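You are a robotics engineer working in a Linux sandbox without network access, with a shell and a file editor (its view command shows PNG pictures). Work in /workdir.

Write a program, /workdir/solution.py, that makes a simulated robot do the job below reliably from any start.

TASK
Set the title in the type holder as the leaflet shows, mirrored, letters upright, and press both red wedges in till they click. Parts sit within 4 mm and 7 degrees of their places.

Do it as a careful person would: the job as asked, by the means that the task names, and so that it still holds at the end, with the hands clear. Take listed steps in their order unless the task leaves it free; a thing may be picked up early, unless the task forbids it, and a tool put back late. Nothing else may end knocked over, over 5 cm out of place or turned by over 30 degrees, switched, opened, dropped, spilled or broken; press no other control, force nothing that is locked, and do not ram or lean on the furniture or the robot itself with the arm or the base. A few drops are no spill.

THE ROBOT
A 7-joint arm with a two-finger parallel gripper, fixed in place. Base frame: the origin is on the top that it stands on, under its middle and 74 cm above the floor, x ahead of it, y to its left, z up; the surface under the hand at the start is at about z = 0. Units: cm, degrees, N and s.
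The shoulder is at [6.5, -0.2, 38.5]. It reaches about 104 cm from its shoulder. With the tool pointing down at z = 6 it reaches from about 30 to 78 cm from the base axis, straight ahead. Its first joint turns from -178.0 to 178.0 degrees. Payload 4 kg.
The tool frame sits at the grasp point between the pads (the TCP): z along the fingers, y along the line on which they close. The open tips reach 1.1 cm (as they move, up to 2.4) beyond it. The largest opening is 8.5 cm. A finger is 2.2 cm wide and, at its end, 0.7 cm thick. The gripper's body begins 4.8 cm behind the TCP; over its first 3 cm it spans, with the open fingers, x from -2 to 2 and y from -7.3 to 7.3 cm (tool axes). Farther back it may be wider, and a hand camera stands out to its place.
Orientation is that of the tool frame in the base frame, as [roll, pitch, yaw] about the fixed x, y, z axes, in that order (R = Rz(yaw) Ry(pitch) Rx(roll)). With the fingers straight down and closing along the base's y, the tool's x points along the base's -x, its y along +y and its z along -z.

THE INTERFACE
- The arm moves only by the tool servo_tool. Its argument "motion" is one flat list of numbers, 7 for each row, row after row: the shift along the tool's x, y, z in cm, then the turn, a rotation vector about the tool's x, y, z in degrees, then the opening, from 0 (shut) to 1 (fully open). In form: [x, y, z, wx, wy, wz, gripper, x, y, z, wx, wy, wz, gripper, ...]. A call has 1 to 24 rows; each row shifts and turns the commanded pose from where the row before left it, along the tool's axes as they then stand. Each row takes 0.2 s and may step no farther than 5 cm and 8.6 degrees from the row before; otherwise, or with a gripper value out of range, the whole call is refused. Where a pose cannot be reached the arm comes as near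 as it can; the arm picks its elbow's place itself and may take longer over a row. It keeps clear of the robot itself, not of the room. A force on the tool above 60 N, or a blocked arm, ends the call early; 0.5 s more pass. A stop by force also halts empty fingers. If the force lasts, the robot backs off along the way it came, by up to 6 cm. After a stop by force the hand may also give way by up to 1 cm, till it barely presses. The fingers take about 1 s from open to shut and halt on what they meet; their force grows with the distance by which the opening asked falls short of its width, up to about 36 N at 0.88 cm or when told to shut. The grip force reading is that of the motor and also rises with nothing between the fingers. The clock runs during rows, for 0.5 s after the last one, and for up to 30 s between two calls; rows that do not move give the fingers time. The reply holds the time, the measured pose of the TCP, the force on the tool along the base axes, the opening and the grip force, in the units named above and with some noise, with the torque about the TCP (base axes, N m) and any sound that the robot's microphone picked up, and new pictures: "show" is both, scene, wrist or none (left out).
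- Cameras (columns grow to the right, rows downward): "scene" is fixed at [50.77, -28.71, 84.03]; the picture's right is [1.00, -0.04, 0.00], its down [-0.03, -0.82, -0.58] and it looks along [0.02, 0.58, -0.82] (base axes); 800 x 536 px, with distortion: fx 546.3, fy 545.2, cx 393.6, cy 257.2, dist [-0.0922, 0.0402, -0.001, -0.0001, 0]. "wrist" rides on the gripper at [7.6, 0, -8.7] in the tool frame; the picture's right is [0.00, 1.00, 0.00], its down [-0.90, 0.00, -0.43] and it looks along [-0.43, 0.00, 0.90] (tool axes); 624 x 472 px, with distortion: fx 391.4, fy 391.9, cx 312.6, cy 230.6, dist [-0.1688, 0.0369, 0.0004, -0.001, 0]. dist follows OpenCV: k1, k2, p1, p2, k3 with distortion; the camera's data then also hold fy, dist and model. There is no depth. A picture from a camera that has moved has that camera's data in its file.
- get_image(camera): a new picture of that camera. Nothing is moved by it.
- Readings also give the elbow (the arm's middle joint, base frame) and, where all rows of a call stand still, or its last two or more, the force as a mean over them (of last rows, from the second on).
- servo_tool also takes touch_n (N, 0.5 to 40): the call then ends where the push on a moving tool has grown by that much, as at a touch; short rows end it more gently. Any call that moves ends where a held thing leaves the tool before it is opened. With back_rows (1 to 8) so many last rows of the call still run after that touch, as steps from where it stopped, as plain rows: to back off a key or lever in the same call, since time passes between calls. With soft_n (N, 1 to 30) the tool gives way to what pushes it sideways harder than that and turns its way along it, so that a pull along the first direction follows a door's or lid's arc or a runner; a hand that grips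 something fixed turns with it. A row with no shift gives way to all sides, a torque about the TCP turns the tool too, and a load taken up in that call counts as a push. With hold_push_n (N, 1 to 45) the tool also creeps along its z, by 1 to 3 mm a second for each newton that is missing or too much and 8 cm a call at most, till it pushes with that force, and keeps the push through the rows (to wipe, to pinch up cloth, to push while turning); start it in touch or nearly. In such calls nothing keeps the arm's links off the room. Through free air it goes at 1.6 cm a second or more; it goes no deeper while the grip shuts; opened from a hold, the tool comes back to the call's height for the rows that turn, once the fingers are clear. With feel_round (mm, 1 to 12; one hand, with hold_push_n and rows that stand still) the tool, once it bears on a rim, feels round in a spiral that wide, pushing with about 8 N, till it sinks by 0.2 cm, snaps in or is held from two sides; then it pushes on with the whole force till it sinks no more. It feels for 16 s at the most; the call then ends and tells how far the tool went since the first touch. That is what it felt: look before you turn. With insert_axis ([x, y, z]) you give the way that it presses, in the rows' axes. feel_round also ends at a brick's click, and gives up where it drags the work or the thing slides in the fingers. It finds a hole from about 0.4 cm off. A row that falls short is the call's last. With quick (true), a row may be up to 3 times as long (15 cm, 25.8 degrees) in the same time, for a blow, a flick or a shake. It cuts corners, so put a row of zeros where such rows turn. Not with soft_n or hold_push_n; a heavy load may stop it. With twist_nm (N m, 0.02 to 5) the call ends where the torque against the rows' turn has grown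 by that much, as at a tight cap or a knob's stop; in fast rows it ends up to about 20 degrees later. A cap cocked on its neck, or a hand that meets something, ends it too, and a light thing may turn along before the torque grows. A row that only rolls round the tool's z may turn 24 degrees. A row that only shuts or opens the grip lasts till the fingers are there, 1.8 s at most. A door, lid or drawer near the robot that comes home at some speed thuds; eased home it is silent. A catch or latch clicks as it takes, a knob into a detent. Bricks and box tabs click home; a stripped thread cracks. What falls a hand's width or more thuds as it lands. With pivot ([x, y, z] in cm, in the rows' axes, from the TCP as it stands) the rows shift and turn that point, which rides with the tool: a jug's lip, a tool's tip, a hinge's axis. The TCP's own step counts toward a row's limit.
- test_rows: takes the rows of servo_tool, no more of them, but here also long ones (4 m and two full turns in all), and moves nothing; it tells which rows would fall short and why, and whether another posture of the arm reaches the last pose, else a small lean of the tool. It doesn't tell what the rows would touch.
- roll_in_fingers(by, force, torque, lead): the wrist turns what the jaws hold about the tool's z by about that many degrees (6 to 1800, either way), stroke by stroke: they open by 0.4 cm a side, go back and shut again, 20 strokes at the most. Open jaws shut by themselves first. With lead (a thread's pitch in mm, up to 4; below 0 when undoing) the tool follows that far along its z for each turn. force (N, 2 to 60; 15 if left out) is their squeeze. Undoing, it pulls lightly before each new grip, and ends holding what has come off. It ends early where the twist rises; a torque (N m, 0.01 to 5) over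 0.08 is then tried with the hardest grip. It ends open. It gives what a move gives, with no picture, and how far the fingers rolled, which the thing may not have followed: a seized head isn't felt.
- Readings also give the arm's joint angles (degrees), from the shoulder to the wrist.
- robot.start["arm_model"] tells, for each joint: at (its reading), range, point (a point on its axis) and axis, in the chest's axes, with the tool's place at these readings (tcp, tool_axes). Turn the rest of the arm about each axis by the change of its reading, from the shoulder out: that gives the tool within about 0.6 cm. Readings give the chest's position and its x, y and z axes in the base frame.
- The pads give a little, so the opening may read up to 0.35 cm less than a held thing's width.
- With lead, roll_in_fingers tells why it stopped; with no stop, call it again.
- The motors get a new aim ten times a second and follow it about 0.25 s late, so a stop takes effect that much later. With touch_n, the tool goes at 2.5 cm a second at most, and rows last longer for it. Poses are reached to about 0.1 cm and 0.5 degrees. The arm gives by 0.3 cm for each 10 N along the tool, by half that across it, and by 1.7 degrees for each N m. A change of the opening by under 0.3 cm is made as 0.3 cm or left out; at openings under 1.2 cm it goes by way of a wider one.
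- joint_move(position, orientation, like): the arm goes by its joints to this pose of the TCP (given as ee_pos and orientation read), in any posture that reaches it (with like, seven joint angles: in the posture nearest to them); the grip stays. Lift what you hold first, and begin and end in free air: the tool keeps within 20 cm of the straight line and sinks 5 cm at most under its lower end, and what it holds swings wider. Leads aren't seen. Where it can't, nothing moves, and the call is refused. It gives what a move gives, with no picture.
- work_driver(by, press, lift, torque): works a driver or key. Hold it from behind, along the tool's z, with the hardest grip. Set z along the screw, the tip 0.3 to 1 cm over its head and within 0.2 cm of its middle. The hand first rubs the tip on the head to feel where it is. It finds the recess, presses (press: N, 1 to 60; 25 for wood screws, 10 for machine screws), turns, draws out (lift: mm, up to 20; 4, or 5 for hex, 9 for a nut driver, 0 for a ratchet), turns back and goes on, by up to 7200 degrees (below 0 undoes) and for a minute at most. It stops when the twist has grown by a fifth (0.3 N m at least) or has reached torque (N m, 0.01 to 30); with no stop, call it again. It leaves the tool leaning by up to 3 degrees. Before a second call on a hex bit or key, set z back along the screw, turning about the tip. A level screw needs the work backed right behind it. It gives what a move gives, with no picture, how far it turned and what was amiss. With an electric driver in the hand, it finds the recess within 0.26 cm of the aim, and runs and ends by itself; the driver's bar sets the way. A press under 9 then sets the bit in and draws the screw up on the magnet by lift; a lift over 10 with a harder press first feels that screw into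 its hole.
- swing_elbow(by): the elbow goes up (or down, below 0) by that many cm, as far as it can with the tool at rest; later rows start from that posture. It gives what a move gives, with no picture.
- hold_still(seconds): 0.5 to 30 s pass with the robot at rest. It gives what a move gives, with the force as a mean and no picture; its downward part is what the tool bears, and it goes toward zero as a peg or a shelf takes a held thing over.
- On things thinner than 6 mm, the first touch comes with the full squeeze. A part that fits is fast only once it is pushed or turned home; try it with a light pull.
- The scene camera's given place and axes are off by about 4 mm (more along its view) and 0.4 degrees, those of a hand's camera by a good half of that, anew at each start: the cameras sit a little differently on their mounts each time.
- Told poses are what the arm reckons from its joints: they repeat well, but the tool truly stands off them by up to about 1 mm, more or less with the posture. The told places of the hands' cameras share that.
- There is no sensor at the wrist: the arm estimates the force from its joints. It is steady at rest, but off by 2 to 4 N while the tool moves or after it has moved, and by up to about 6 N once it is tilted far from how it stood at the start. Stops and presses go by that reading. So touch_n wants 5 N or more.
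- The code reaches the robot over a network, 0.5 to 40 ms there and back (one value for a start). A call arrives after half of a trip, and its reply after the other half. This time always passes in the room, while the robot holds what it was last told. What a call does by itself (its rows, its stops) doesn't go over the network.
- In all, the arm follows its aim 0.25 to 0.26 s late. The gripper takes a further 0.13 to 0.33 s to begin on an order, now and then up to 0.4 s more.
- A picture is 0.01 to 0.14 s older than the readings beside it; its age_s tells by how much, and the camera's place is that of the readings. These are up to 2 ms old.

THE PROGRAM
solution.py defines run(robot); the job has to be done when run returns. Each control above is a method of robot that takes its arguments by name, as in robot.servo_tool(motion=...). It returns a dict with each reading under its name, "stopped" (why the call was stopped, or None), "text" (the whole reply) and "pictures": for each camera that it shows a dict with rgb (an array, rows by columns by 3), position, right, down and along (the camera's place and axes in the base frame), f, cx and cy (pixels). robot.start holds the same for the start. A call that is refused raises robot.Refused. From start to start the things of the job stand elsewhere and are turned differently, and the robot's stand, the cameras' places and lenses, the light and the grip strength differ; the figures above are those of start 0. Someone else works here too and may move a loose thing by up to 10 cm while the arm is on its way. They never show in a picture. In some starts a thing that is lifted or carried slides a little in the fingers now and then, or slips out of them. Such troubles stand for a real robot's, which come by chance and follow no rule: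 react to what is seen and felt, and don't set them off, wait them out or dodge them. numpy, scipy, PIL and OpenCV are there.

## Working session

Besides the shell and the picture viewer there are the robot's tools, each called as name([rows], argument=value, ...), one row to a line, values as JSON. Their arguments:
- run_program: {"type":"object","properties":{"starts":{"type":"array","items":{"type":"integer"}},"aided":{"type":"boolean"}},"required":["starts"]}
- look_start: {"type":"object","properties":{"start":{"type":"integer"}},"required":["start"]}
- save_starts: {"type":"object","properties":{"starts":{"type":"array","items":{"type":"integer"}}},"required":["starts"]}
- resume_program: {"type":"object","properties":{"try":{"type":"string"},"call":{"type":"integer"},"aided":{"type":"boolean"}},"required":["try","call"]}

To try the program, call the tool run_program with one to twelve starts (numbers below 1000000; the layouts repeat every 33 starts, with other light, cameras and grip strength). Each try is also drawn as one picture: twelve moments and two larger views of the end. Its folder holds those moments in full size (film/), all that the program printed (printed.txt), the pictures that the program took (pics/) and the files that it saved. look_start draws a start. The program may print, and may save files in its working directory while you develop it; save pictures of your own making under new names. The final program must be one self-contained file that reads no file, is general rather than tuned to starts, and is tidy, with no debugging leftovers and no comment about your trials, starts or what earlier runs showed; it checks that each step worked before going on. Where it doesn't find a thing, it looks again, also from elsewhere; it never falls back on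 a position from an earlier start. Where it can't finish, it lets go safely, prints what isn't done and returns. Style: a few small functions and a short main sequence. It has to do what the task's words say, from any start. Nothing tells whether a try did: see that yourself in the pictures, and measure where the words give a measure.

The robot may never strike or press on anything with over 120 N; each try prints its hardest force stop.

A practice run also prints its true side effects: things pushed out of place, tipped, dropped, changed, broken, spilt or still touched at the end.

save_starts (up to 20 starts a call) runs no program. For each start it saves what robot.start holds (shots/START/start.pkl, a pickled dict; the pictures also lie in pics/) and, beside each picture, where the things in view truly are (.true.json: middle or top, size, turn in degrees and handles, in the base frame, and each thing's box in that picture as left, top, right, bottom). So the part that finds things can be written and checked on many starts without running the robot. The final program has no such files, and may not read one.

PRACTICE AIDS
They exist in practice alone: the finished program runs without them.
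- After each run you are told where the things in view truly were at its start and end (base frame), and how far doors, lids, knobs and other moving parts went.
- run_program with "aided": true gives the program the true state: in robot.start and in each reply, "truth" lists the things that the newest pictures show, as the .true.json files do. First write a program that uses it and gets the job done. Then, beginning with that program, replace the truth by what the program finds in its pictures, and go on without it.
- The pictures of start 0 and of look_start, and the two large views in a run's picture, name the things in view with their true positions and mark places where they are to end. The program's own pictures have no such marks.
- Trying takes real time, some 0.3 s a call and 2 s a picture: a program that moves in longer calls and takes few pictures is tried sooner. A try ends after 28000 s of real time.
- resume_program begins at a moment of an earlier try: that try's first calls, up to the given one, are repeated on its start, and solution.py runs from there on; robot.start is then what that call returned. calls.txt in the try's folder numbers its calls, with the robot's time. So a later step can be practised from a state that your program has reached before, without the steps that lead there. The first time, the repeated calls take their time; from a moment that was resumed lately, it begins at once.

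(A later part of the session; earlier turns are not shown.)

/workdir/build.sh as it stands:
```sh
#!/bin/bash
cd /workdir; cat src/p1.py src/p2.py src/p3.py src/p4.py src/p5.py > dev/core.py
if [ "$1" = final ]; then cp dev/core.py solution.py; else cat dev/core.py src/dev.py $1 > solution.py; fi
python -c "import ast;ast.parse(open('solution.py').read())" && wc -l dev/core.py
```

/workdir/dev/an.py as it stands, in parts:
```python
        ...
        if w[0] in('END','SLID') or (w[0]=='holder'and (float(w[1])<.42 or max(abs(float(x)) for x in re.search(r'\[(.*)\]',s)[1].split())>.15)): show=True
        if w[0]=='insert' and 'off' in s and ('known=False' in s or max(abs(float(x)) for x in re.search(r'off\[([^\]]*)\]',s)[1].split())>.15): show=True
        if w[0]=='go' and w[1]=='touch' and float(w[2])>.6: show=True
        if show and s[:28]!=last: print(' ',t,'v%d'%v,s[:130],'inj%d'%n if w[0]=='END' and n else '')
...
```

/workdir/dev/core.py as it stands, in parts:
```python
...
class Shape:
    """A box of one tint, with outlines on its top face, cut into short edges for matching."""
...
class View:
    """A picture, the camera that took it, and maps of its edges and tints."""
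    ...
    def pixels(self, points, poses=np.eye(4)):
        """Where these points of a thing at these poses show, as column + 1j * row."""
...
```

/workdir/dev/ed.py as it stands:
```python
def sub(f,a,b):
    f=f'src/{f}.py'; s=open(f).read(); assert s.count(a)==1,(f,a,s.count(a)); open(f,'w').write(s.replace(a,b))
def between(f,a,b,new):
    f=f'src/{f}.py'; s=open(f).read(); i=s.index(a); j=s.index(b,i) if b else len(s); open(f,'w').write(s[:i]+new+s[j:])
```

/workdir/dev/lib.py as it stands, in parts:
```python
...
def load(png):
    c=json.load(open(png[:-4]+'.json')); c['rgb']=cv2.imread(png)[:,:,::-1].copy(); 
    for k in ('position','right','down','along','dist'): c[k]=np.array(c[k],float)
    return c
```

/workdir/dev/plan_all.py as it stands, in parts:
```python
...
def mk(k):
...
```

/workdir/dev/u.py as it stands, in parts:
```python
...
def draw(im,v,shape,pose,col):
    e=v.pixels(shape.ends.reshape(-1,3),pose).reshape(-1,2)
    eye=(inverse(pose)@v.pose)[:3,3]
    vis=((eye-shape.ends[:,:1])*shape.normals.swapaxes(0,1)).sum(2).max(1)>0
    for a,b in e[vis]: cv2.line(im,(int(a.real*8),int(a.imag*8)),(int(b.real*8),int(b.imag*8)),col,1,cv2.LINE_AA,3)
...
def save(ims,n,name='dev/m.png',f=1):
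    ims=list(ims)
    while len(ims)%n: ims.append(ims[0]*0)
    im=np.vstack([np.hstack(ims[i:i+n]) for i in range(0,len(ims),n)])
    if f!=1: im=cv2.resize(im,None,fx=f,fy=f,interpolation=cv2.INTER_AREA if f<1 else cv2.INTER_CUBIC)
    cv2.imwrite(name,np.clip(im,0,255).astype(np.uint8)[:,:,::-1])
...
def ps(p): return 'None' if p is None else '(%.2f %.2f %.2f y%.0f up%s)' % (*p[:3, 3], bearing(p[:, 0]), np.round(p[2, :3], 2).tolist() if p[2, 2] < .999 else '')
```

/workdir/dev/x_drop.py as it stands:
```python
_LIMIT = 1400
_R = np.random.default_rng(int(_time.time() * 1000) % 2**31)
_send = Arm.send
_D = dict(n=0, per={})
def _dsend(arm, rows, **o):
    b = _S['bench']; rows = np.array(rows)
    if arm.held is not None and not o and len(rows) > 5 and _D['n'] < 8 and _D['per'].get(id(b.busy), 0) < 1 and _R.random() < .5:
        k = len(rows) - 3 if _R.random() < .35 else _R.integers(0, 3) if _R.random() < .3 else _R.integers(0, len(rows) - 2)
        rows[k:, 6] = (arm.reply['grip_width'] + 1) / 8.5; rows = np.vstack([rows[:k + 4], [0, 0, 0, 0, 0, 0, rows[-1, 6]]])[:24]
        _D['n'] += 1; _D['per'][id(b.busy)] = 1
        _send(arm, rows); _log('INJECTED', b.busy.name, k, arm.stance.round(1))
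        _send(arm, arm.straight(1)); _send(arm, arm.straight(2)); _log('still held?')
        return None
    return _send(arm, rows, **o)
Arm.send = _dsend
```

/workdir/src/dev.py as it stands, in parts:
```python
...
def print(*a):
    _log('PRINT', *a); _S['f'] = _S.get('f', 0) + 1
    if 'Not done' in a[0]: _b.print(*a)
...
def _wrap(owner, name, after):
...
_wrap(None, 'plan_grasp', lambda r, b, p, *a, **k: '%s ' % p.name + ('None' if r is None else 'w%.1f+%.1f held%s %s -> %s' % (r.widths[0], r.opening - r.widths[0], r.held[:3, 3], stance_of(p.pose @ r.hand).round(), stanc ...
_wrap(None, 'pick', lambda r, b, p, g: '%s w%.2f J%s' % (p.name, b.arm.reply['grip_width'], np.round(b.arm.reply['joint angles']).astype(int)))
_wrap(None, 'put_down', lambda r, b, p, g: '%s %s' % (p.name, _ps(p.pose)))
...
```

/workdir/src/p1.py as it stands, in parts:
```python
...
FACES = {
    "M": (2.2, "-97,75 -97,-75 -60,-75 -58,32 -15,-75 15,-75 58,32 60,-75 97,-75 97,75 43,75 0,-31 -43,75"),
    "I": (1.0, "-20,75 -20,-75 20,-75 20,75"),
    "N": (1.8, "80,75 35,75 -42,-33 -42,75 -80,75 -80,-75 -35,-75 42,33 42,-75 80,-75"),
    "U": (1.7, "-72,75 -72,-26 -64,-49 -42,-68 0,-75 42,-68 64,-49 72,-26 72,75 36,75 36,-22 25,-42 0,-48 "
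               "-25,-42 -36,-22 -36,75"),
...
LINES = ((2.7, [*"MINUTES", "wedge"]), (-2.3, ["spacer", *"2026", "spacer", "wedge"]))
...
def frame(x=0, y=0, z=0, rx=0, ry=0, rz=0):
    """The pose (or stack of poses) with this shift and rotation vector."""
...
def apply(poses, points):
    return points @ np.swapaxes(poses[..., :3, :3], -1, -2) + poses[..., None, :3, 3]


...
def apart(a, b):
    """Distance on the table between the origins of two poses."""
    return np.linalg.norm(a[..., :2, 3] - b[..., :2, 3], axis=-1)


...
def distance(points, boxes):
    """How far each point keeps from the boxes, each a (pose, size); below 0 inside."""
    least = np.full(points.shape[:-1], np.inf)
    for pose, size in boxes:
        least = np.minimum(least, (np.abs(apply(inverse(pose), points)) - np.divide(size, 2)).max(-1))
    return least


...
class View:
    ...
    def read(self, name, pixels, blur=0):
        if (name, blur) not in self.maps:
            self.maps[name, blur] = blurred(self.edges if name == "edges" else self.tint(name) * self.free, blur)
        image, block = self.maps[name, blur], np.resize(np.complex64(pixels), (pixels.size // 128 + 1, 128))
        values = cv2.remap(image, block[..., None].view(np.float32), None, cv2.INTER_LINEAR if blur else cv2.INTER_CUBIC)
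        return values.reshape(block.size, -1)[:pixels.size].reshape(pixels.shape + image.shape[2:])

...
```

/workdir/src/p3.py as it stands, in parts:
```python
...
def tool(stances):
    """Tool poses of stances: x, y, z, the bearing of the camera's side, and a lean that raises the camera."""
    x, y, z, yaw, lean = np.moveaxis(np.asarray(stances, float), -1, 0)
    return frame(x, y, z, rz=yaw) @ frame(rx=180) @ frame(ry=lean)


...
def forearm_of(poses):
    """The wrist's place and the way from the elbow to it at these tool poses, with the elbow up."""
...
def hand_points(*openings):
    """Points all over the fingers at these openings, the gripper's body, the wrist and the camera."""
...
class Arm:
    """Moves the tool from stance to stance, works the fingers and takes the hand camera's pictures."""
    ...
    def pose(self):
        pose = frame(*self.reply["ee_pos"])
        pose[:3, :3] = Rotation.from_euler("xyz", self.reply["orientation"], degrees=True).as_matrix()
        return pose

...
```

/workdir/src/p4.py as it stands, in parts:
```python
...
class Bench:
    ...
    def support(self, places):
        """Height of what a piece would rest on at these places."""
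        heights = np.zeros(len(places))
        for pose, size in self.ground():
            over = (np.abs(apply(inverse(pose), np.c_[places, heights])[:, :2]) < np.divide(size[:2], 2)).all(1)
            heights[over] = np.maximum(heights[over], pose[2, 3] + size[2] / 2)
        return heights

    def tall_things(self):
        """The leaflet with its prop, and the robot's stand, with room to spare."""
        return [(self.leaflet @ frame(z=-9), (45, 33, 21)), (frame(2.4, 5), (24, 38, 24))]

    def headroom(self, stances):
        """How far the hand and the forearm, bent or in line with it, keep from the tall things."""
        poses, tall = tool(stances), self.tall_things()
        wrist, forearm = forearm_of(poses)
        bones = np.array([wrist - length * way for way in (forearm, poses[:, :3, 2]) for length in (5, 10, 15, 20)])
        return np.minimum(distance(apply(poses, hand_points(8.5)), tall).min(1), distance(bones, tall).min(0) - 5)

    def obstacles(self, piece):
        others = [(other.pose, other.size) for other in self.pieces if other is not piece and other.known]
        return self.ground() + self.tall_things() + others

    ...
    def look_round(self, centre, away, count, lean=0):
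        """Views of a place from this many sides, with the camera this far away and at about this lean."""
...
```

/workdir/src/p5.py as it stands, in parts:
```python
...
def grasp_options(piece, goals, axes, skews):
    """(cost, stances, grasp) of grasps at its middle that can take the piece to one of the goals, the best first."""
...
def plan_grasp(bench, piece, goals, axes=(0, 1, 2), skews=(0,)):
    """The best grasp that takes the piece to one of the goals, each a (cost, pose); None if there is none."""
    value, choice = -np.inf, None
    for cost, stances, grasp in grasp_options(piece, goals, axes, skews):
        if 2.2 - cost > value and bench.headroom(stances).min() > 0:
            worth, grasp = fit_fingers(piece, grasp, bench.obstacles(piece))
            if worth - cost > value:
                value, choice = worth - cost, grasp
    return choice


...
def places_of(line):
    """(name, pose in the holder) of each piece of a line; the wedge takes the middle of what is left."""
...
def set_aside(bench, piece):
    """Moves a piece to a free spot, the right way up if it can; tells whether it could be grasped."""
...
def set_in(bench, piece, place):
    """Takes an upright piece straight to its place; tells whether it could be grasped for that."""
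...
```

```bash
cd /workdir && python - <<'E'
exec(open('dev/ed.py').read())
sub('p4','def headroom(self, stances):','def headroom(self, stances, opening=8.5):')
sub('p4','distance(apply(poses, hand_points(8.5)), tall)','distance(apply(poses, hand_points(opening)), tall)')
sub('p5','bench.headroom(stances).min() > 0','bench.headroom(stances, grasp.widths[0]).min() > 0')
E
./build.sh; cat > dev/t6.py <<'E'
import sys; sys.argv=['x']; __name__='x'
exec(open('dev/plan_all.py').read())
for k,i in ((12,4),(26,4),(27,4),(29,4),(28,14),(31,7)):
    b=mk(k); p=b.pieces[i]; place=[pl for l in LINES for _,pl in places_of(l)][i]
    goals=[(turn / 360, b.holder @ place @ frame(rz=turn)) for turn in ((0,) if p.name in FACES else (0, 180))]
    print(k,ps(p.pose))
    for cost,st,g in grasp_options(p,goals,(1,),(0,))[:3]:
        P=tool(st); w,f=forearm_of(P); bones=np.array([w - l * way for way in (f, P[:, :3, 2]) for l in (5, 10, 15, 20)])
        print('  ',st[1].round(),st[-1].round(),'hand',[distance(apply(P,hand_points(1.8)),[t]).min().round(1) for t in b.tall_things()],'arm',[distance(bones,[t]).min().round(1) for t in b.tall_things()])
E
python dev/t6.py | sed 's/np.float64//g'
```

```text
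1222 dev/core.py
12 (20.90 14.50 1.90 y88 up)
   [ 21.  16.   4.  88. -30.] [ 34.  40.   5. 161. -30.] hand [(4.7), (1.4)] arm [(18.1), (23.1)]
   [ 21.  16.   4. -92.  40.] [ 33.  40.   5. -19.  40.] hand [(4.3), (1.4)] arm [(9.9), (19.3)]
   [ 21.  15.   4.  88. -20.] [ 34.  40.   5. 161. -20.] hand [(5.0), (1.4)] arm [(24.6), (26.0)]
26 (21.40 17.90 1.90 y95 up)
   [ 21.  19.   4.  95. -30.] [ 34.  47.   5. -49. -30.] hand [(5.5), (1.3)] arm [(24.3), (23.1)]
   [ 21.  19.   4.  95. -20.] [ 34.  47.   5. -49. -20.] hand [(5.8), (1.4)] arm [(26.1), (26.0)]
   [ 21.  19.   4. -85.  30.] [ 34.  47.   5. 131.  30.] hand [(5.5), (1.3)] arm [(24.3), (23.1)]
27 (21.00 13.40 1.90 y86 up)
   [ 21.  15.   4.  86. -30.] [ 30.  40.   5. -68. -30.] hand [(5.0), (1.5)] arm [(22.7), (23.1)]
   [ 21.  15.   4. -94.  40.] [ 30.  40.   5. 112.  40.] hand [(4.5), (1.6)] arm [(20.5), (19.3)]
   [ 21.  15.   3. -94.  50.] [ 30.  40.   4. 112.  50.] hand [(3.9), (1.7)] arm [(17.9), (16.3)]
29 (20.10 12.50 1.90 y65 up)
   [ 21.  14.   4.  65. -30.] [ 42.  29.   5. 123. -30.] hand [(4.2), (1.3)] arm [(18.2), (23.1)]
   [ 20.  13.   4.  65. -20.] [ 42.  29.   5. 123. -20.] hand [(4.9), (0.9)] arm [(22.3), (26.0)]
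   [  21.   14.    4. -115.   30.] [ 42.  29.   5. -57.  30.] hand [(4.4), (1.3)] arm [(18.2), (23.1)]
28 (19.70 20.90 2.20 y-93 up)
   [ 20.  22.   4.  87. -30.] [ 23.  43.   5.  15. -30.] hand [(8.4), (0.2)] arm [(19.5), (23.4)]
   [ 20.  22.   4.  87. -30.] [ 21.  42.   5. 195. -30.] hand [(17.2), (0.2)] arm [(36.1), (23.4)]
   [ 20.  22.   4.  87. -20.] [ 23.  43.   5.  15. -20.] hand [(10.3), (0.2)] arm [(26.0), (26.3)]
31 (21.80 -11.40 2.20 y-99 up)
   [ 22. -13.   4. -99. -30.] [ 39.  13.   5.  62. -30.] hand [(5.2), (1.6)] arm [(20.2), (23.4)]
   [ 22. -13.   4.  81.  40.] [  39.   14.    5. -118.   40.] hand [(5.2), (1.6)] arm [(16.6), (20.8)]
   [ 21. -13.   3.  81.  60.] [37. 11.  4. 62. 60.] hand [(7.2), (1.6)] arm [(26.0), (10.3)]
```

```bash
cd /workdir && cat > dev/t6.py <<'E'
exec(open('dev/core.py').read()); exec(open('dev/u.py').read())
ims=[]
for k in (12,28,31,24,108,19):
    s=pickle.load(open(f'shots/{k}/start.pkl','rb'));v=View(s['pictures']['scene'])
    im=(255*(v.picture['rgb']/255)**.6).astype(np.uint8); draw(im,v,Shape((24,38,12),'grey',step=3),frame(2.4,5,6),(0,255,0))
    c=v.pixels(np.array([[8,5,6.]]))[0]; x=int(np.clip(c.real-200,0,400)); y=int(np.clip(c.imag-140,0,536-280))
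    ims.append(im[y:y+280,x:x+400])
save(ims,3)
E
python dev/t6.py
```

```text
(no output)
```

View /workdir/dev/m.png

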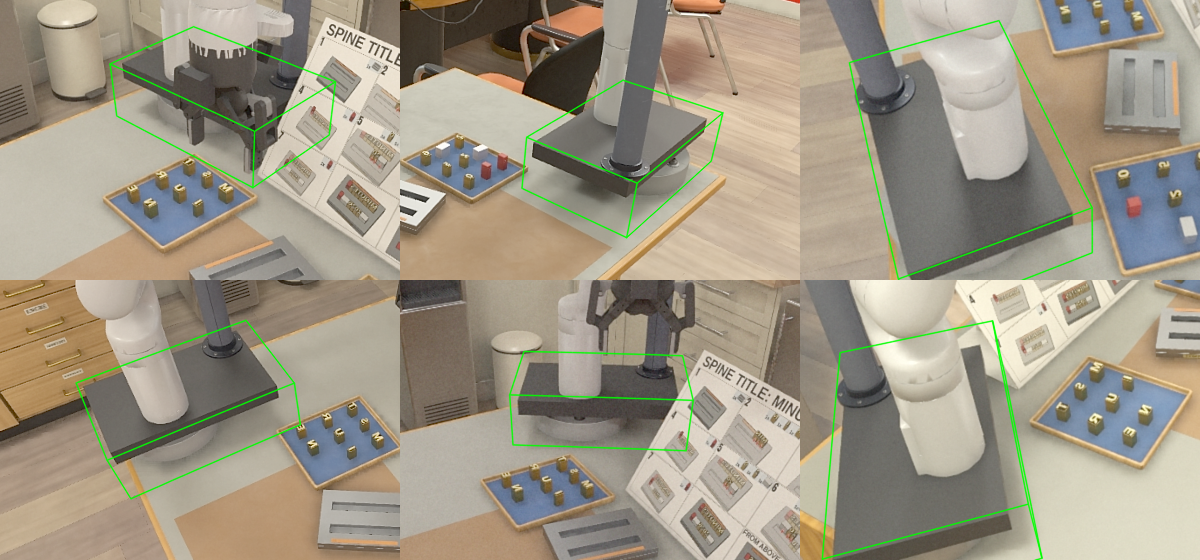

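```bash
cd /workdir && grep "note E" runs/018_start108/log.txt | cut -c1-90; grep -E "note (T|S)|PRINT" runs/018_start57/log.txt | cut -c1-150 | sed 's/  */ /g'; cat > dev/moved.py <<'E'
import sys; seed=int(sys.argv[1]); __name__='x'
exec(open('dev/plan_all.py').read())
R=np.random.default_rng(seed); t0=time.time(); n=0; res={}
class Stop(Exception): pass
def pick(b,p,g,l): raise Stop(g)
Arm.rise=lambda a:(_ for _ in ()).throw(Stop())
while time.time()-t0<500:
    k=R.integers(33); b=mk(k); P=[p for p in b.pieces[:15] if p.known and abs(apart(p.pose,frame(6))-50)>22]
    if not P: continue
    p=P[R.integers(len(P))]; i=b.pieces.index(p); h=b.support(p.pose[None,:2,3])[0]; c=[]
    for _ in range(60):
        a=R.uniform(0,6.28); d=R.uniform(3,10); q=frame(d*np.cos(a),d*np.sin(a))@p.pose
        if b.support(q[None,:2,3])[0]==h and distance(apply(q,p.shape.ends[:,0])+[0,0,.4],b.obstacles(p)).min()>.3: c.append(q)
    if not c: continue
    p.pose=max(c[:4],key=lambda q:abs(apart(q,frame(6))-50)); place=[pl for l in LINES for _,pl in places_of(l)][i]
    try: b.look_round(p.pose,19,3,-15)
    except Stop: pass
    except Trouble: print(k,p.name,'unseen r%.0f'%apart(p.pose,frame(6)))
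    try:
        how='in'; set_in(b,p,place); how='aside'; set_aside(b,p); how='NONE'
        print(k,p.name,'NONE',ps(p.pose),'r%.0f'%apart(p.pose,frame(6)),[o.name for o in b.pieces if o is not p and o.known and apart(o.pose,p.pose)<4],flush=True)
    except Stop as e:
        if np.ptp(e.args[0].widths)>.1: how='skew'
    res[how]=res.get(how,0)+1
print(res)
E
(python dev/moved.py 1 > dev/pa1.txt 2>&1 &) ; python dev/moved.py 2; sleep 25; cat dev/pa1.txt
```

```text
[ 308 v37] note E (30.44 -13.22 1.90 y27 up) headed=True fit 0.78 TRUE d[-0.04  0.12 -0.  
[ 338 v41] note E (34.37 -7.07 1.90 y28 up) headed=True fit 1.00 TRUE d[-0.07  0.07 -0.  ]
[ 91 v13] note T (18.91 35.25 1.90 y5 up) headed=True fit 0.65 TRUE d[-0.11 0.05 0. ] y5 t0 
[ 91 v13] note S (24.10 35.24 1.90 y-4 up) headed=True fit 0.62 TRUE d[-0.1 0.06 -0. ] y-4 t0 
[ 244 v26] PRINT T: it slipped out of the fingers
[ 256 v29] note S (24.16 35.69 1.90 y-8 up) headed=True fit 0.77 TRUE d[-0.06 0.01 0. ] y-8 t0 
[ 256 v29] note T (24.93 30.29 1.30 y135 up[-1.0, 0.0, -0.0]) headed=True fit 1.33 TRUE d[-0.03 0.01 -0. ] y-5 t90 
[ 285 v30] PRINT T: it slipped out of the fingers
[ 319 v33] note T (56.34 9.36 0.80 y143 up[-0.0, 1.0, 0.0]) headed=True fit 1.33 TRUE d[-0.14 0.04 -0. ] y53 t90 
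[ 363 v37] note T (54.47 6.92 1.40 y99 up) headed=True fit 1.11 TRUE d[0.03 0.08 0. ] y99 t0 
{'in': 284, 'aside': 94, 'skew': 16}
{'in': 281, 'aside': 101, 'skew': 17}
```

```bash
cd /workdir && python - <<'E'
import pickle
F=[pickle.load(open(f'shots/{k}/start.pkl','rb'))['pictures']['scene']['f'] for k in (113,118)]
s=open('dev/x_drop.py').read().replace('_LIMIT = 1400','_LIMIT = 1700').replace("_D['n'] < 8","_D['n'] < 6 and arm.robot.start['pictures']['scene']['f'] not in %r"%F)
open('dev/x_drop2.py','w').write(s); print(F)
E
sed -i 's/float(w\[2\])>.6/float(w[2])>1.3/; s/>.15): show=True$/>.25): show=True/; s/s\[:130\]/s[:150]/' dev/an.py; ./build.sh dev/x_drop2.py; rm -rf runs/016*/v*.pkl runs/009* runs/01[0-2]*; df -h /workdir | tail -1
```

```text
[565.7, 635.6]
1222 dev/core.py
/dev/vda        252G  2.7G   79G   4% /
```

run_program(starts=[113,118,61,64,59,60,62,65,49,54], aided=true)

```text
start 113: the program ran to its end; ended at 119 s after 49 calls; force stops 0; side effects: gild m is still touched; picture: runs/021_start113/film.png
truly, at the start (base frame, cm): type holder middle [55.2, 0.4, 1.2], turned 154.0 degrees; letter m type middle [34.7, 0.5, 1.9], turned 36.0 degrees; letter i type middle [38.2, -4.7, 1.9], turned 39.0 degrees; letter n type middle [37.3, -12.7, 1.9], turned 36.0 degrees; letter u type middle [33.8, -7.5, 1.9], turned 37.0 degrees; letter t type middle [26.1, -5.3, 1.9], turned 39.0 degrees; letter e type middle [32.9, -15.6, 1.9], turned 30.0 degrees; letter s type middle [30.4, -2.4, 1.9], turned 30.0 degrees; spacer block middle [66.2, 21.4, 1.8], turned 37.0 degrees; figure two type middle [70.5, 24.3, 1.9], turned 39.0 degrees; figure zero type middle [68.7, 8.2, 1.9], turned 37.0 degrees; figure two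 type middle [69.6, 16.3, 1.9], turned 36.0 degrees; figure six type middle [61.9, 18.6, 1.9], turned 28.0 degrees; spacer block middle [74.0, 19.2, 1.8], turned 28.0 degrees; locking wedge middle [84.5, 14.4, 0.7], turned 77.0 degrees; locking wedge middle [87.8, 19.4, 0.7], turned -46.0 degrees
truly, at the end (base frame, cm): type holder middle [55.2, 0.4, 1.2], turned 154.0 degrees; letter m type middle [34.7, 0.5, 7.6], turned 36.0 degrees; letter i type middle [38.2, -4.7, 1.9], turned 39.0 degrees; letter n type middle [37.3, -12.7, 1.9], turned 36.0 degrees; letter u type middle [33.8, -7.5, 1.9], turned 37.0 degrees; letter t type middle [26.1, -5.3, 1.9], turned 39.0 degrees; letter e type middle [32.9, -15.6, 1.9], turned 30.0 degrees; letter s type middle [30.4, -2.4, 1.9], turned 30.0 degrees; spacer block middle [66.2, 21.4, 1.8], turned 37.0 degrees; figure two type middle [70.5, 24.3, 1.9], turned 39.0 degrees; figure zero type middle [68.7, 8.2, 1.9], turned 37.0 degrees; figure two type middle [69.6, 16.3, 1.9], turned 36.0 degrees; figure six type middle [61.9, 18.6, 1.9], turned 28.0 degrees; spacer block middle [74.0, 19.2, 1.8], turned 28.0 degrees; locking wedge middle [84.5, 14.4, 0.7], turned 77.0 degrees; locking wedge middle [87.8, 19.4, 0.7], turned -46.0 degrees
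  pick(bench, piece, grasp, 0.2)
    ~~~~^^^^^^^^^^^^^^^^^^^^^^^^^^
  File "solution.py", line 1252, in g
    m = after(r, *a, **k)
TypeError: <lambda>() takes 4 positional arguments but 5 were given

start 118: the program ran to its end; ended at 120 s after 49 calls; force stops 0; side effects: gild m is still touched; picture: runs/021_start118/film.png
truly, at the start (base frame, cm): type holder middle [51.6, 22.2, 1.2], turned -23.0 degrees; letter m type middle [30.1, 17.6, 1.9], turned 47.0 degrees; letter i type middle [34.5, 13.3, 1.9], turned 50.0 degrees; letter n type middle [35.2, 5.2, 1.9], turned 47.0 degrees; letter u type middle [30.8, 9.6, 1.9], turned 48.0 degrees; letter t type middle [22.8, 10.3, 1.9], turned 50.0 degrees; letter e type middle [31.5, 1.5, 1.9], turned 41.0 degrees; letter s type middle [26.4, 14.0, 1.9], turned 41.0 degrees; spacer block middle [56.8, 44.4, 1.8], turned 48.0 degrees; figure two type middle [60.5, 48.1, 1.9], turned 50.0 degrees; figure zero type middle [61.9, 32.0, 1.9], turned 48.0 degrees; figure two type middle [61.2, 40.0, 1.9], turned 47.0 degrees; figure six type middle [53.2, 40.7, 1.9], turned 39.0 degrees; spacer block middle [64.9, 43.7, 1.8], turned 39.0 degrees; locking wedge middle [79.7, 42.0, 0.7], turned 97.0 degrees; locking wedge middle [73.7, 44.1, 0.7], turned 134.0 degrees
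truly, at the end (base frame, cm): type holder middle [51.6, 22.2, 1.2], turned -23.0 degrees; letter m type middle [30.1, 17.7, 7.5], turned 47.0 degrees; letter i type middle [34.5, 13.3, 1.9], turned 50.0 degrees; letter n type middle [35.2, 5.2, 1.9], turned 47.0 degrees; letter u type middle [30.8, 9.6, 1.9], turned 48.0 degrees; letter t type middle [22.8, 10.3, 1.9], turned 50.0 degrees; letter e type middle [31.5, 1.5, 1.9], turned 41.0 degrees; letter s type middle [26.4, 14.0, 1.9], turned 41.0 degrees; spacer block middle [56.8, 44.4, 1.8], turned 48.0 degrees; figure two type middle [60.5, 48.1, 1.9], turned 50.0 degrees; figure zero type middle [61.9, 32.0, 1.9], turned 48.0 degrees; figure two type middle [61.2, 40.0, 1.9], turned 47.0 degrees; figure six type middle [53.2, 40.7, 1.9], turned 39.0 degrees; spacer block middle [64.9, 43.7, 1.8], turned 39.0 degrees; locking wedge middle [79.7, 42.0, 0.7], turned 97.0 degrees; locking wedge middle [73.7, 44.1, 0.7], turned 134.0 degrees
  pick(bench, piece, grasp, 0.2)
    ~~~~^^^^^^^^^^^^^^^^^^^^^^^^^^
  File "solution.py", line 1252, in g
    m = after(r, *a, **k)
TypeError: <lambda>() takes 4 positional arguments but 5 were given

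start 61: the program ran to its end; ended at 125 s after 49 calls; force stops 0; side effects: gild m is still touched; picture: runs/021_start61/film.png
truly, at the start (base frame, cm): type holder middle [26.7, 46.3, 1.2], turned 15.0 degrees; letter m type middle [33.9, 63.3, 1.9], turned -91.0 degrees; letter i type middle [27.7, 63.5, 1.9], turned -88.0 degrees; letter n type middle [21.8, 69.0, 1.9], turned -91.0 degrees; letter u type middle [28.0, 68.7, 1.9], turned -90.0 degrees; letter t type middle [34.4, 73.7, 1.9], turned -88.0 degrees; letter e type middle [22.0, 74.2, 1.9], turned -97.0 degrees; letter s type middle [34.2, 68.5, 1.9], turned -97.0 degrees; spacer block middle [32.3, 25.5, 1.8], turned -90.0 degrees; figure two type middle [32.0, 20.3, 1.9], turned -88.0 degrees; figure zero type middle [20.1, 31.3, 1.9], turned -90.0 degrees; figure two type middle [26.1, 25.8, 1.9], turned -91.0 degrees; figure six type middle [32.5, 30.7, 1.9], turned -99.0 degrees; spacer block middle [25.8, 20.6, 1.8], turned -99.0 degrees; locking wedge middle [19.9, 26.1, 2.2], turned -93.0 degrees; locking wedge middle [19.6, 20.9, 2.2], turned -93.0 degrees
truly, at the end (base frame, cm): type holder middle [26.7, 46.3, 1.2], turned 15.0 degrees; letter m type middle [33.9, 63.3, 7.3], turned -91.0 degrees; letter i type middle [27.7, 63.5, 1.9], turned -88.0 degrees; letter n type middle [21.8, 69.0, 1.9], turned -91.0 degrees; letter u type middle [28.0, 68.7, 1.9], turned -90.0 degrees; letter t type middle [34.4, 73.7, 1.9], turned -88.0 degrees; letter e type middle [22.0, 74.2, 1.9], turned -97.0 degrees; letter s type middle [34.2, 68.5, 1.9], turned -97.0 degrees; spacer block middle [32.3, 25.5, 1.8], turned -90.0 degrees; figure two type middle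 [32.0, 20.3, 1.9], turned -88.0 degrees; figure zero type middle [20.1, 31.3, 1.9], turned -90.0 degrees; figure two type middle [26.1, 25.8, 1.9], turned -91.0 degrees; figure six type middle [32.5, 30.7, 1.9], turned -99.0 degrees; spacer block middle [25.8, 20.6, 1.8], turned -99.0 degrees; locking wedge middle [19.9, 26.1, 2.2], turned -93.0 degrees; locking wedge middle [19.6, 20.9, 2.2], turned -93.0 degrees
  pick(bench, piece, grasp, 0.2)
    ~~~~^^^^^^^^^^^^^^^^^^^^^^^^^^
  File "solution.py", line 1252, in g
    m = after(r, *a, **k)
TypeError: <lambda>() takes 4 positional arguments but 5 were given

start 64: the program ran to its end; ended at 138 s after 52 calls; force stops 0; side effects: gild m is still touched; picture: runs/021_start64/film.png
truly, at the start (base frame, cm): type holder middle [33.4, 8.6, 1.2], turned -118.0 degrees; letter m type middle [40.0, 24.0, 1.9], turned -97.0 degrees; letter i type middle [33.9, 24.9, 1.9], turned -94.0 degrees; letter n type middle [28.6, 31.0, 1.9], turned -97.0 degrees; letter u type middle [34.7, 30.1, 1.9], turned -96.0 degrees; letter t type middle [41.6, 34.2, 1.9], turned -94.0 degrees; letter e type middle [29.4, 36.2, 1.9], turned -103.0 degrees; letter s type middle [40.8, 29.1, 1.9], turned -103.0 degrees; spacer block middle [34.0, -13.4, 1.8], turned -96.0 degrees; figure two type middle [33.2, -18.5, 1.9], turned -94.0 degrees; figure zero type middle [22.6, -6.3, 1.9], turned -96.0 degrees; figure two type middle [27.9, -12.4, 1.9], turned -97.0 degrees; figure six type middle [34.9, -8.2, 1.9], turned -105.0 degrees; spacer block middle [27.1, -17.5, 1.8], turned -105.0 degrees; locking wedge middle [21.8, -11.4, 2.2], turned -99.0 degrees; locking wedge middle [21.7, -24.3, 0.7],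 turned -19.0 degrees
truly, at the end (base frame, cm): type holder middle [33.4, 8.6, 1.2], turned -118.0 degrees; letter m type middle [40.2, 23.9, 7.5], turned -98.0 degrees; letter i type middle [33.9, 24.9, 1.9], turned -94.0 degrees; letter n type middle [28.6, 31.0, 1.9], turned -97.0 degrees; letter u type middle [34.7, 30.1, 1.9], turned -96.0 degrees; letter t type middle [41.6, 34.2, 1.9], turned -94.0 degrees; letter e type middle [29.4, 36.2, 1.9], turned -103.0 degrees; letter s type middle [40.8, 29.1, 1.9], turned -103.0 degrees; spacer block middle [34.0, -13.4, 1.8], turned -96.0 degrees; figure two type middle [33.2, -18.5, 1.9], turned -94.0 degrees; figure zero type middle [22.6, -6.3, 1.9], turned -96.0 degrees; figure two type middle [27.9, -12.4, 1.9], turned -97.0 degrees; figure six type middle [34.9, -8.2, 1.9], turned -105.0 degrees; spacer block middle [27.1, -17.5, 1.8], turned -105.0 degrees; locking wedge middle [21.8, -11.4, 2.2], turned -99.0 degrees; locking wedge middle [21.7, -24.3, 0.7], turned -19.0 degrees
  pick(bench, piece, grasp, 0.2)
    ~~~~^^^^^^^^^^^^^^^^^^^^^^^^^^
  File "solution.py", line 1252, in g
    m = after(r, *a, **k)
TypeError: <lambda>() takes 4 positional arguments but 5 were given

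start 59: the program ran to its end; ended at 128 s after 49 calls; force stops 0; side effects: gild m is still touched; picture: runs/021_start59/film.png
truly, at the start (base frame, cm): type holder middle [32.2, 44.9, 1.2], turned -49.0 degrees; letter m type middle [21.5, 28.3, 1.9], turned 92.0 degrees; letter i type middle [27.7, 28.3, 1.9], turned 95.0 degrees; letter n type middle [33.9, 23.1, 1.9], turned 92.0 degrees; letter u type middle [27.7, 23.1, 1.9], turned 93.0 degrees; letter t type middle [21.4, 17.9, 1.9], turned 95.0 degrees; letter e type middle [33.8, 17.9, 1.9], turned 86.0 degrees; letter s type middle [21.5, 23.1, 1.9], turned 86.0 degrees; spacer block middle [21.6, 66.1, 1.8], turned 93.0 degrees; figure two type middle [21.7, 71.3, 1.9], turned 95.0 degrees; figure zero type middle [34.0, 60.9, 1.9], turned 93.0 degrees; figure two type middle [27.8, 66.1, 1.9], turned 92.0 degrees; figure six type middle [21.6, 60.9, 1.9], turned 84.0 degrees; spacer block middle [27.9, 71.3, 1.8], turned 84.0 degrees; locking wedge middle [34.0, 66.1, 2.2], turned 90.0 degrees; locking wedge middle [40.1, 75.9, 0.7], turned -6.0 degrees
truly, at the end (base frame, cm): type holder middle [32.2, 44.9, 1.2], turned -49.0 degrees; letter m type middle [21.4, 28.3, 7.5], turned 92.0 degrees; letter i type middle [27.7, 28.3, 1.9], turned 95.0 degrees; letter n type middle [33.9, 23.1, 1.9], turned 92.0 degrees; letter u type middle [27.7, 23.1, 1.9], turned 93.0 degrees; letter t type middle [21.4, 17.9, 1.9], turned 95.0 degrees; letter e type middle [33.8, 17.9, 1.9], turned 86.0 degrees; letter s type middle [21.5, 23.1, 1.9], turned 86.0 degrees; spacer block middle [21.6, 66.1, 1.8], turned 93.0 degrees; figure two type middle [21.7, 71.3, 1.9],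 turned 95.0 degrees; figure zero type middle [34.0, 60.9, 1.9], turned 93.0 degrees; figure two type middle [27.8, 66.1, 1.9], turned 92.0 degrees; figure six type middle [21.6, 60.9, 1.9], turned 84.0 degrees; spacer block middle [27.9, 71.3, 1.8], turned 84.0 degrees; locking wedge middle [34.0, 66.1, 2.2], turned 90.0 degrees; locking wedge middle [40.1, 75.9, 0.7], turned -6.0 degrees
  pick(bench, piece, grasp, 0.2)
    ~~~~^^^^^^^^^^^^^^^^^^^^^^^^^^
  File "solution.py", line 1252, in g
    m = after(r, *a, **k)
TypeError: <lambda>() takes 4 positional arguments but 5 were given

start 60: the program ran to its end; ended at 128 s after 49 calls; force stops 0; side effects: gild m is still touched; picture: runs/021_start60/film.png
truly, at the start (base frame, cm): type holder middle [27.4, 39.3, 1.2], turned -68.0 degrees; letter m type middle [22.6, 23.7, 1.9], turned 83.0 degrees; letter i type middle [28.8, 22.7, 1.9], turned 86.0 degrees; letter n type middle [34.1, 16.7, 1.9], turned 83.0 degrees; letter u type middle [28.0, 17.6, 1.9], turned 84.0 degrees; letter t type middle [21.0, 13.4, 1.9], turned 86.0 degrees; letter e type middle [33.3, 11.5, 1.9], turned 77.0 degrees; letter s type middle [21.8, 18.5, 1.9], turned 77.0 degrees; spacer block middle [28.4, 61.0, 1.8], turned 84.0 degrees; figure two type middle [29.2, 66.2, 1.9], turned 86.0 degrees; figure zero type middle [39.8, 54.0, 1.9], turned 84.0 degrees; figure two type middle [34.5, 60.1, 1.9], turned 83.0 degrees; figure six type middle [27.6, 55.9, 1.9], turned 75.0 degrees; spacer block middle [35.3, 65.2, 1.8], turned 75.0 degrees; locking wedge middle [44.3, 74.2, 0.7], turned 24.0 degrees; locking wedge middle [41.4, 64.3, 2.2], turned 81.0 degrees
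truly, at the end (base frame, cm): type holder middle [27.4, 39.3, 1.2], turned -68.0 degrees; letter m type middle [22.6, 23.7, 7.3], turned 84.0 degrees; letter i type middle [28.8, 22.7, 1.9], turned 86.0 degrees; letter n type middle [34.1, 16.7, 1.9], turned 83.0 degrees; letter u type middle [28.0, 17.6, 1.9], turned 84.0 degrees; letter t type middle [21.0, 13.4, 1.9], turned 86.0 degrees; letter e type middle [33.3, 11.5, 1.9], turned 77.0 degrees; letter s type middle [21.8, 18.5, 1.9], turned 77.0 degrees; spacer block middle [28.4, 61.0, 1.8], turned 84.0 degrees; figure two type middle [29.2, 66.2, 1.9], turned 86.0 degrees; figure zero type middle [39.8, 54.0, 1.9], turned 84.0 degrees; figure two type middle [34.5, 60.1, 1.9], turned 83.0 degrees; figure six type middle [27.6, 55.9, 1.9], turned 75.0 degrees; spacer block middle [35.3, 65.2, 1.8], turned 75.0 degrees; locking wedge middle [44.3, 74.2, 0.7], turned 24.0 degrees; locking wedge middle [41.4, 64.3, 2.2], turned 81.0 degrees
  pick(bench, piece, grasp, 0.2)
    ~~~~^^^^^^^^^^^^^^^^^^^^^^^^^^
  File "solution.py", line 1252, in g
    m = after(r, *a, **k)
TypeError: <lambda>() takes 4 positional arguments but 5 were given

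start 62: the program ran to its end; ended at 127 s after 49 calls; force stops 0; side effects: gild m is still touched; picture: runs/021_start62/film.png
truly, at the start (base frame, cm): type holder middle [43.8, 30.7, 1.2], turned 123.0 degrees; letter m type middle [25.3, 21.5, 1.9], turned 62.0 degrees; letter i type middle [30.6, 18.4, 1.9], turned 65.0 degrees; letter n type middle [33.4, 10.8, 1.9], turned 62.0 degrees; letter u type middle [28.0, 13.9, 1.9], turned 63.0 degrees; letter t type middle [20.1, 12.5, 1.9], turned 65.0 degrees; letter e type middle [30.8, 6.3, 1.9], turned 56.0 degrees; letter s type middle [22.7, 17.0, 1.9], turned 56.0 degrees; spacer block middle [44.2, 54.2, 1.8], turned 63.0 degrees; figure two type middle [46.8, 58.7, 1.9], turned 65.0 degrees; figure zero type middle [52.3, 43.5, 1.9], turned 63.0 degrees; figure two type middle [49.6, 51.1, 1.9], turned 62.0 degrees; figure six type middle [41.6, 49.7, 1.9], turned 54.0 degrees; spacer block middle [52.2, 55.6, 1.8], turned 54.0 degrees; locking wedge middle [63.1, 62.1, 0.7], turned 67.0 degrees; locking wedge middle [60.5, 58.3, 0.7], turned 152.0 degrees
truly, at the end (base frame, cm): type holder middle [43.8, 30.7, 1.2], turned 123.0 degrees; letter m type middle [25.3, 21.5, 7.5], turned 62.0 degrees; letter i type middle [30.6, 18.4, 1.9], turned 65.0 degrees; letter n type middle [33.4, 10.8, 1.9], turned 62.0 degrees; letter u type middle [28.0, 13.9, 1.9], turned 63.0 degrees; letter t type middle [20.1, 12.5, 1.9], turned 65.0 degrees; letter e type middle [30.8, 6.3, 1.9], turned 56.0 degrees; letter s type middle [22.7, 17.0, 1.9], turned 56.0 degrees; spacer block middle [44.2, 54.2, 1.8], turned 63.0 degrees; figure two type middle [46.8, 58.7, 1.9],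 turned 65.0 degrees; figure zero type middle [52.3, 43.5, 1.9], turned 63.0 degrees; figure two type middle [49.6, 51.1, 1.9], turned 62.0 degrees; figure six type middle [41.6, 49.7, 1.9], turned 54.0 degrees; spacer block middle [52.2, 55.6, 1.8], turned 54.0 degrees; locking wedge middle [63.1, 62.1, 0.7], turned 67.0 degrees; locking wedge middle [60.5, 58.3, 0.7], turned 152.0 degrees
  pick(bench, piece, grasp, 0.2)
    ~~~~^^^^^^^^^^^^^^^^^^^^^^^^^^
  File "solution.py", line 1252, in g
    m = after(r, *a, **k)
TypeError: <lambda>() takes 4 positional arguments but 5 were given

start 65: the program ran to its end; ended at 119 s after 49 calls; force stops 0; side effects: gild m is still touched; picture: runs/021_start65/film.png
truly, at the start (base frame, cm): type holder middle [43.3, 29.6, 1.2], turned -23.0 degrees; letter m type middle [27.5, 18.2, 1.9], turned 55.0 degrees; letter i type middle [32.4, 14.4, 1.9], turned 58.0 degrees; letter n type middle [34.2, 6.5, 1.9], turned 55.0 degrees; letter u type middle [29.3, 10.3, 1.9], turned 56.0 degrees; letter t type middle [21.2, 9.9, 1.9], turned 58.0 degrees; letter e type middle [31.1, 2.4, 1.9], turned 49.0 degrees; letter s type middle [24.4, 14.1, 1.9], turned 49.0 degrees; spacer block middle [50.4, 48.2, 1.8], turned 56.0 degrees; figure two type middle [53.6, 52.4, 1.9], turned 58.0 degrees; figure zero type middle [57.1, 36.6, 1.9], turned 56.0 degrees; figure two type middle [55.4, 44.5, 1.9], turned 55.0 degrees; figure six type middle [47.3, 44.1, 1.9], turned 47.0 degrees; spacer block middle [58.5, 48.6, 1.8], turned 47.0 degrees; locking wedge middle [70.6, 46.9, 0.7], turned -14.0 degrees; locking wedge middle [68.7, 51.4, 0.7], turned -120.0 degrees
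truly, at the end (base frame, cm): type holder middle [43.3, 29.6, 1.2], turned -23.0 degrees; letter m type middle [27.5, 18.2, 7.6], turned 54.0 degrees; letter i type middle [32.4, 14.4, 1.9], turned 58.0 degrees; letter n type middle [34.2, 6.5, 1.9], turned 55.0 degrees; letter u type middle [29.3, 10.3, 1.9], turned 56.0 degrees; letter t type middle [21.2, 9.9, 1.9], turned 58.0 degrees; letter e type middle [31.1, 2.4, 1.9], turned 49.0 degrees; letter s type middle [24.4, 14.1, 1.9], turned 49.0 degrees; spacer block middle [50.4, 48.2, 1.8], turned 56.0 degrees; figure two type middle [53.6, 52.4, 1.9], turned 58.0 degrees; figure zero type middle [57.1, 36.6, 1.9], turned 56.0 degrees; figure two type middle [55.4, 44.5, 1.9], turned 55.0 degrees; figure six type middle [47.3, 44.1, 1.9], turned 47.0 degrees; spacer block middle [58.5, 48.6, 1.8], turned 47.0 degrees; locking wedge middle [70.6, 46.9, 0.7], turned -14.0 degrees; locking wedge middle [68.7, 51.4, 0.7], turned -120.0 degrees
  pick(bench, piece, grasp, 0.2)
    ~~~~^^^^^^^^^^^^^^^^^^^^^^^^^^
  File "solution.py", line 1252, in g
    m = after(r, *a, **k)
TypeError: <lambda>() takes 4 positional arguments but 5 were given

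start 49: the program ran to its end; ended at 120 s after 49 calls; force stops 0; side effects: gild m is still touched; picture: runs/021_start49/film.png
truly, at the start (base frame, cm): type holder middle [52.8, 5.4, 1.2], turned -145.0 degrees; letter m type middle [36.0, -0.5, 1.9], turned 34.0 degrees; letter i type middle [39.2, -5.8, 1.9], turned 37.0 degrees; letter n type middle [38.1, -13.8, 1.9], turned 34.0 degrees; letter u type middle [34.8, -8.5, 1.9], turned 35.0 degrees; letter t type middle [27.1, -6.0, 1.9], turned 37.0 degrees; letter e type middle [33.6, -16.5, 1.9], turned 28.0 degrees; letter s type middle [31.6, -3.2, 1.9], turned 28.0 degrees; spacer block middle [68.2, 19.3, 1.8], turned 35.0 degrees; figure two type middle [72.6, 22.0, 1.9], turned 37.0 degrees; figure zero type middle [70.2, 6.0, 1.9], turned 35.0 degrees; figure two type middle [71.4, 14.0, 1.9], turned 34.0 degrees; figure six type middle [63.7, 16.6, 1.9], turned 26.0 degrees; spacer block middle [75.8, 16.8, 1.8], turned 26.0 degrees; locking wedge middle [91.7, 12.4, 0.7], turned -158.0 degrees; locking wedge middle [86.3, 18.5, 0.7], turned 61.0 degrees
truly, at the end (base frame, cm): type holder middle [52.8, 5.4, 1.2], turned -145.0 degrees; letter m type middle [36.0, -0.7, 7.5], turned 34.0 degrees; letter i type middle [39.2, -5.8, 1.9], turned 37.0 degrees; letter n type middle [38.1, -13.8, 1.9], turned 34.0 degrees; letter u type middle [34.8, -8.5, 1.9], turned 35.0 degrees; letter t type middle [27.1, -6.0, 1.9], turned 37.0 degrees; letter e type middle [33.6, -16.5, 1.9], turned 28.0 degrees; letter s type middle [31.6, -3.2, 1.9], turned 28.0 degrees; spacer block middle [68.2, 19.3, 1.8], turned 35.0 degrees; figure two type middle [72.6, 22.0,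 1.9], turned 37.0 degrees; figure zero type middle [70.2, 6.0, 1.9], turned 35.0 degrees; figure two type middle [71.4, 14.0, 1.9], turned 34.0 degrees; figure six type middle [63.7, 16.6, 1.9], turned 26.0 degrees; spacer block middle [75.8, 16.8, 1.8], turned 26.0 degrees; locking wedge middle [91.7, 12.4, 0.7], turned -158.0 degrees; locking wedge middle [86.3, 18.5, 0.7], turned 61.0 degrees
  pick(bench, piece, grasp, 0.2)
    ~~~~^^^^^^^^^^^^^^^^^^^^^^^^^^
  File "solution.py", line 1252, in g
    m = after(r, *a, **k)
TypeError: <lambda>() takes 4 positional arguments but 5 were given

start 54: the program ran to its end; ended at 133 s after 49 calls; force stops 0; side effects: gild m is still touched; picture: runs/021_start54/film.png
truly, at the start (base frame, cm): type holder middle [48.2, 10.3, 1.2], turned -107.0 degrees; letter m type middle [30.2, 4.0, 1.9], turned 55.0 degrees; letter i type middle [35.1, 0.3, 1.9], turned 58.0 degrees; letter n type middle [36.8, -7.6, 1.9], turned 55.0 degrees; letter u type middle [31.9, -3.9, 1.9], turned 56.0 degrees; letter t type middle [23.8, -4.2, 1.9], turned 58.0 degrees; letter e type middle [33.7, -11.8, 1.9], turned 49.0 degrees; letter s type middle [27.0, -0.1, 1.9], turned 49.0 degrees; spacer block middle [53.1, 34.1, 1.8], turned 56.0 degrees; figure two type middle [56.3, 38.2, 1.9], turned 58.0 degrees; figure zero type middle [59.8, 22.4, 1.9], turned 56.0 degrees; figure two type middle [58.1, 30.3, 1.9], turned 55.0 degrees; figure six type middle [50.0, 29.9, 1.9], turned 47.0 degrees; spacer block middle [61.2, 34.4, 1.8], turned 47.0 degrees; locking wedge middle [63.0, 26.5, 2.2], turned 53.0 degrees; locking wedge middle [74.9, 37.4, 0.7], turned -72.0 degrees
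truly, at the end (base frame, cm): type holder middle [48.2, 10.3, 1.2], turned -107.0 degrees; letter m type middle [30.1, 4.1, 7.5], turned 54.0 degrees; letter i type middle [35.1, 0.3, 1.9], turned 58.0 degrees; letter n type middle [36.8, -7.6, 1.9], turned 55.0 degrees; letter u type middle [31.9, -3.9, 1.9], turned 56.0 degrees; letter t type middle [23.8, -4.2, 1.9], turned 58.0 degrees; letter e type middle [33.7, -11.8, 1.9], turned 49.0 degrees; letter s type middle [27.0, -0.1, 1.9], turned 49.0 degrees; spacer block middle [53.1, 34.1, 1.8], turned 56.0 degrees; figure two type middle [56.3, 38.2, 1.9], turned 58.0 degrees; figure zero type middle [59.8, 22.4, 1.9], turned 56.0 degrees; figure two type middle [58.1, 30.3, 1.9], turned 55.0 degrees; figure six type middle [50.0, 29.9, 1.9], turned 47.0 degrees; spacer block middle [61.2, 34.4, 1.8], turned 47.0 degrees; locking wedge middle [63.0, 26.5, 2.2], turned 53.0 degrees; locking wedge middle [74.9, 37.4, 0.7], turned -72.0 degrees
  pick(bench, piece, grasp, 0.2)
    ~~~~^^^^^^^^^^^^^^^^^^^^^^^^^^
  File "solution.py", line 1252, in g
    m = after(r, *a, **k)
TypeError: <lambda>() takes 4 positional arguments but 5 were given
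```

```bash
cd /workdir && python - <<'E'
s=open('src/dev.py').read()
s=s.replace("_wrap(None, 'pick', lambda r, b, p, g:","_wrap(None, 'pick', lambda r, b, p, *g:")
s=s.replace("        m = after(r, *a, **k)\n","        try: m = after(r, *a, **k)\n        except _Abort: raise\n        except Exception as e: m = 'LOGError %r' % e\n")
open('src/dev.py','w').write(s)
E
./build.sh dev/x_drop2.py; python -m pyflakes dev/core.py 2>&1 | head -3; grep -n "grasp\.\(width\b\|extra\|leeway\)\|failures\|\.clicks\|free_spots" solution.py; rm -rf runs/021*
```

```text
1222 dev/core.py
python3.13: No module named pyflakes
```

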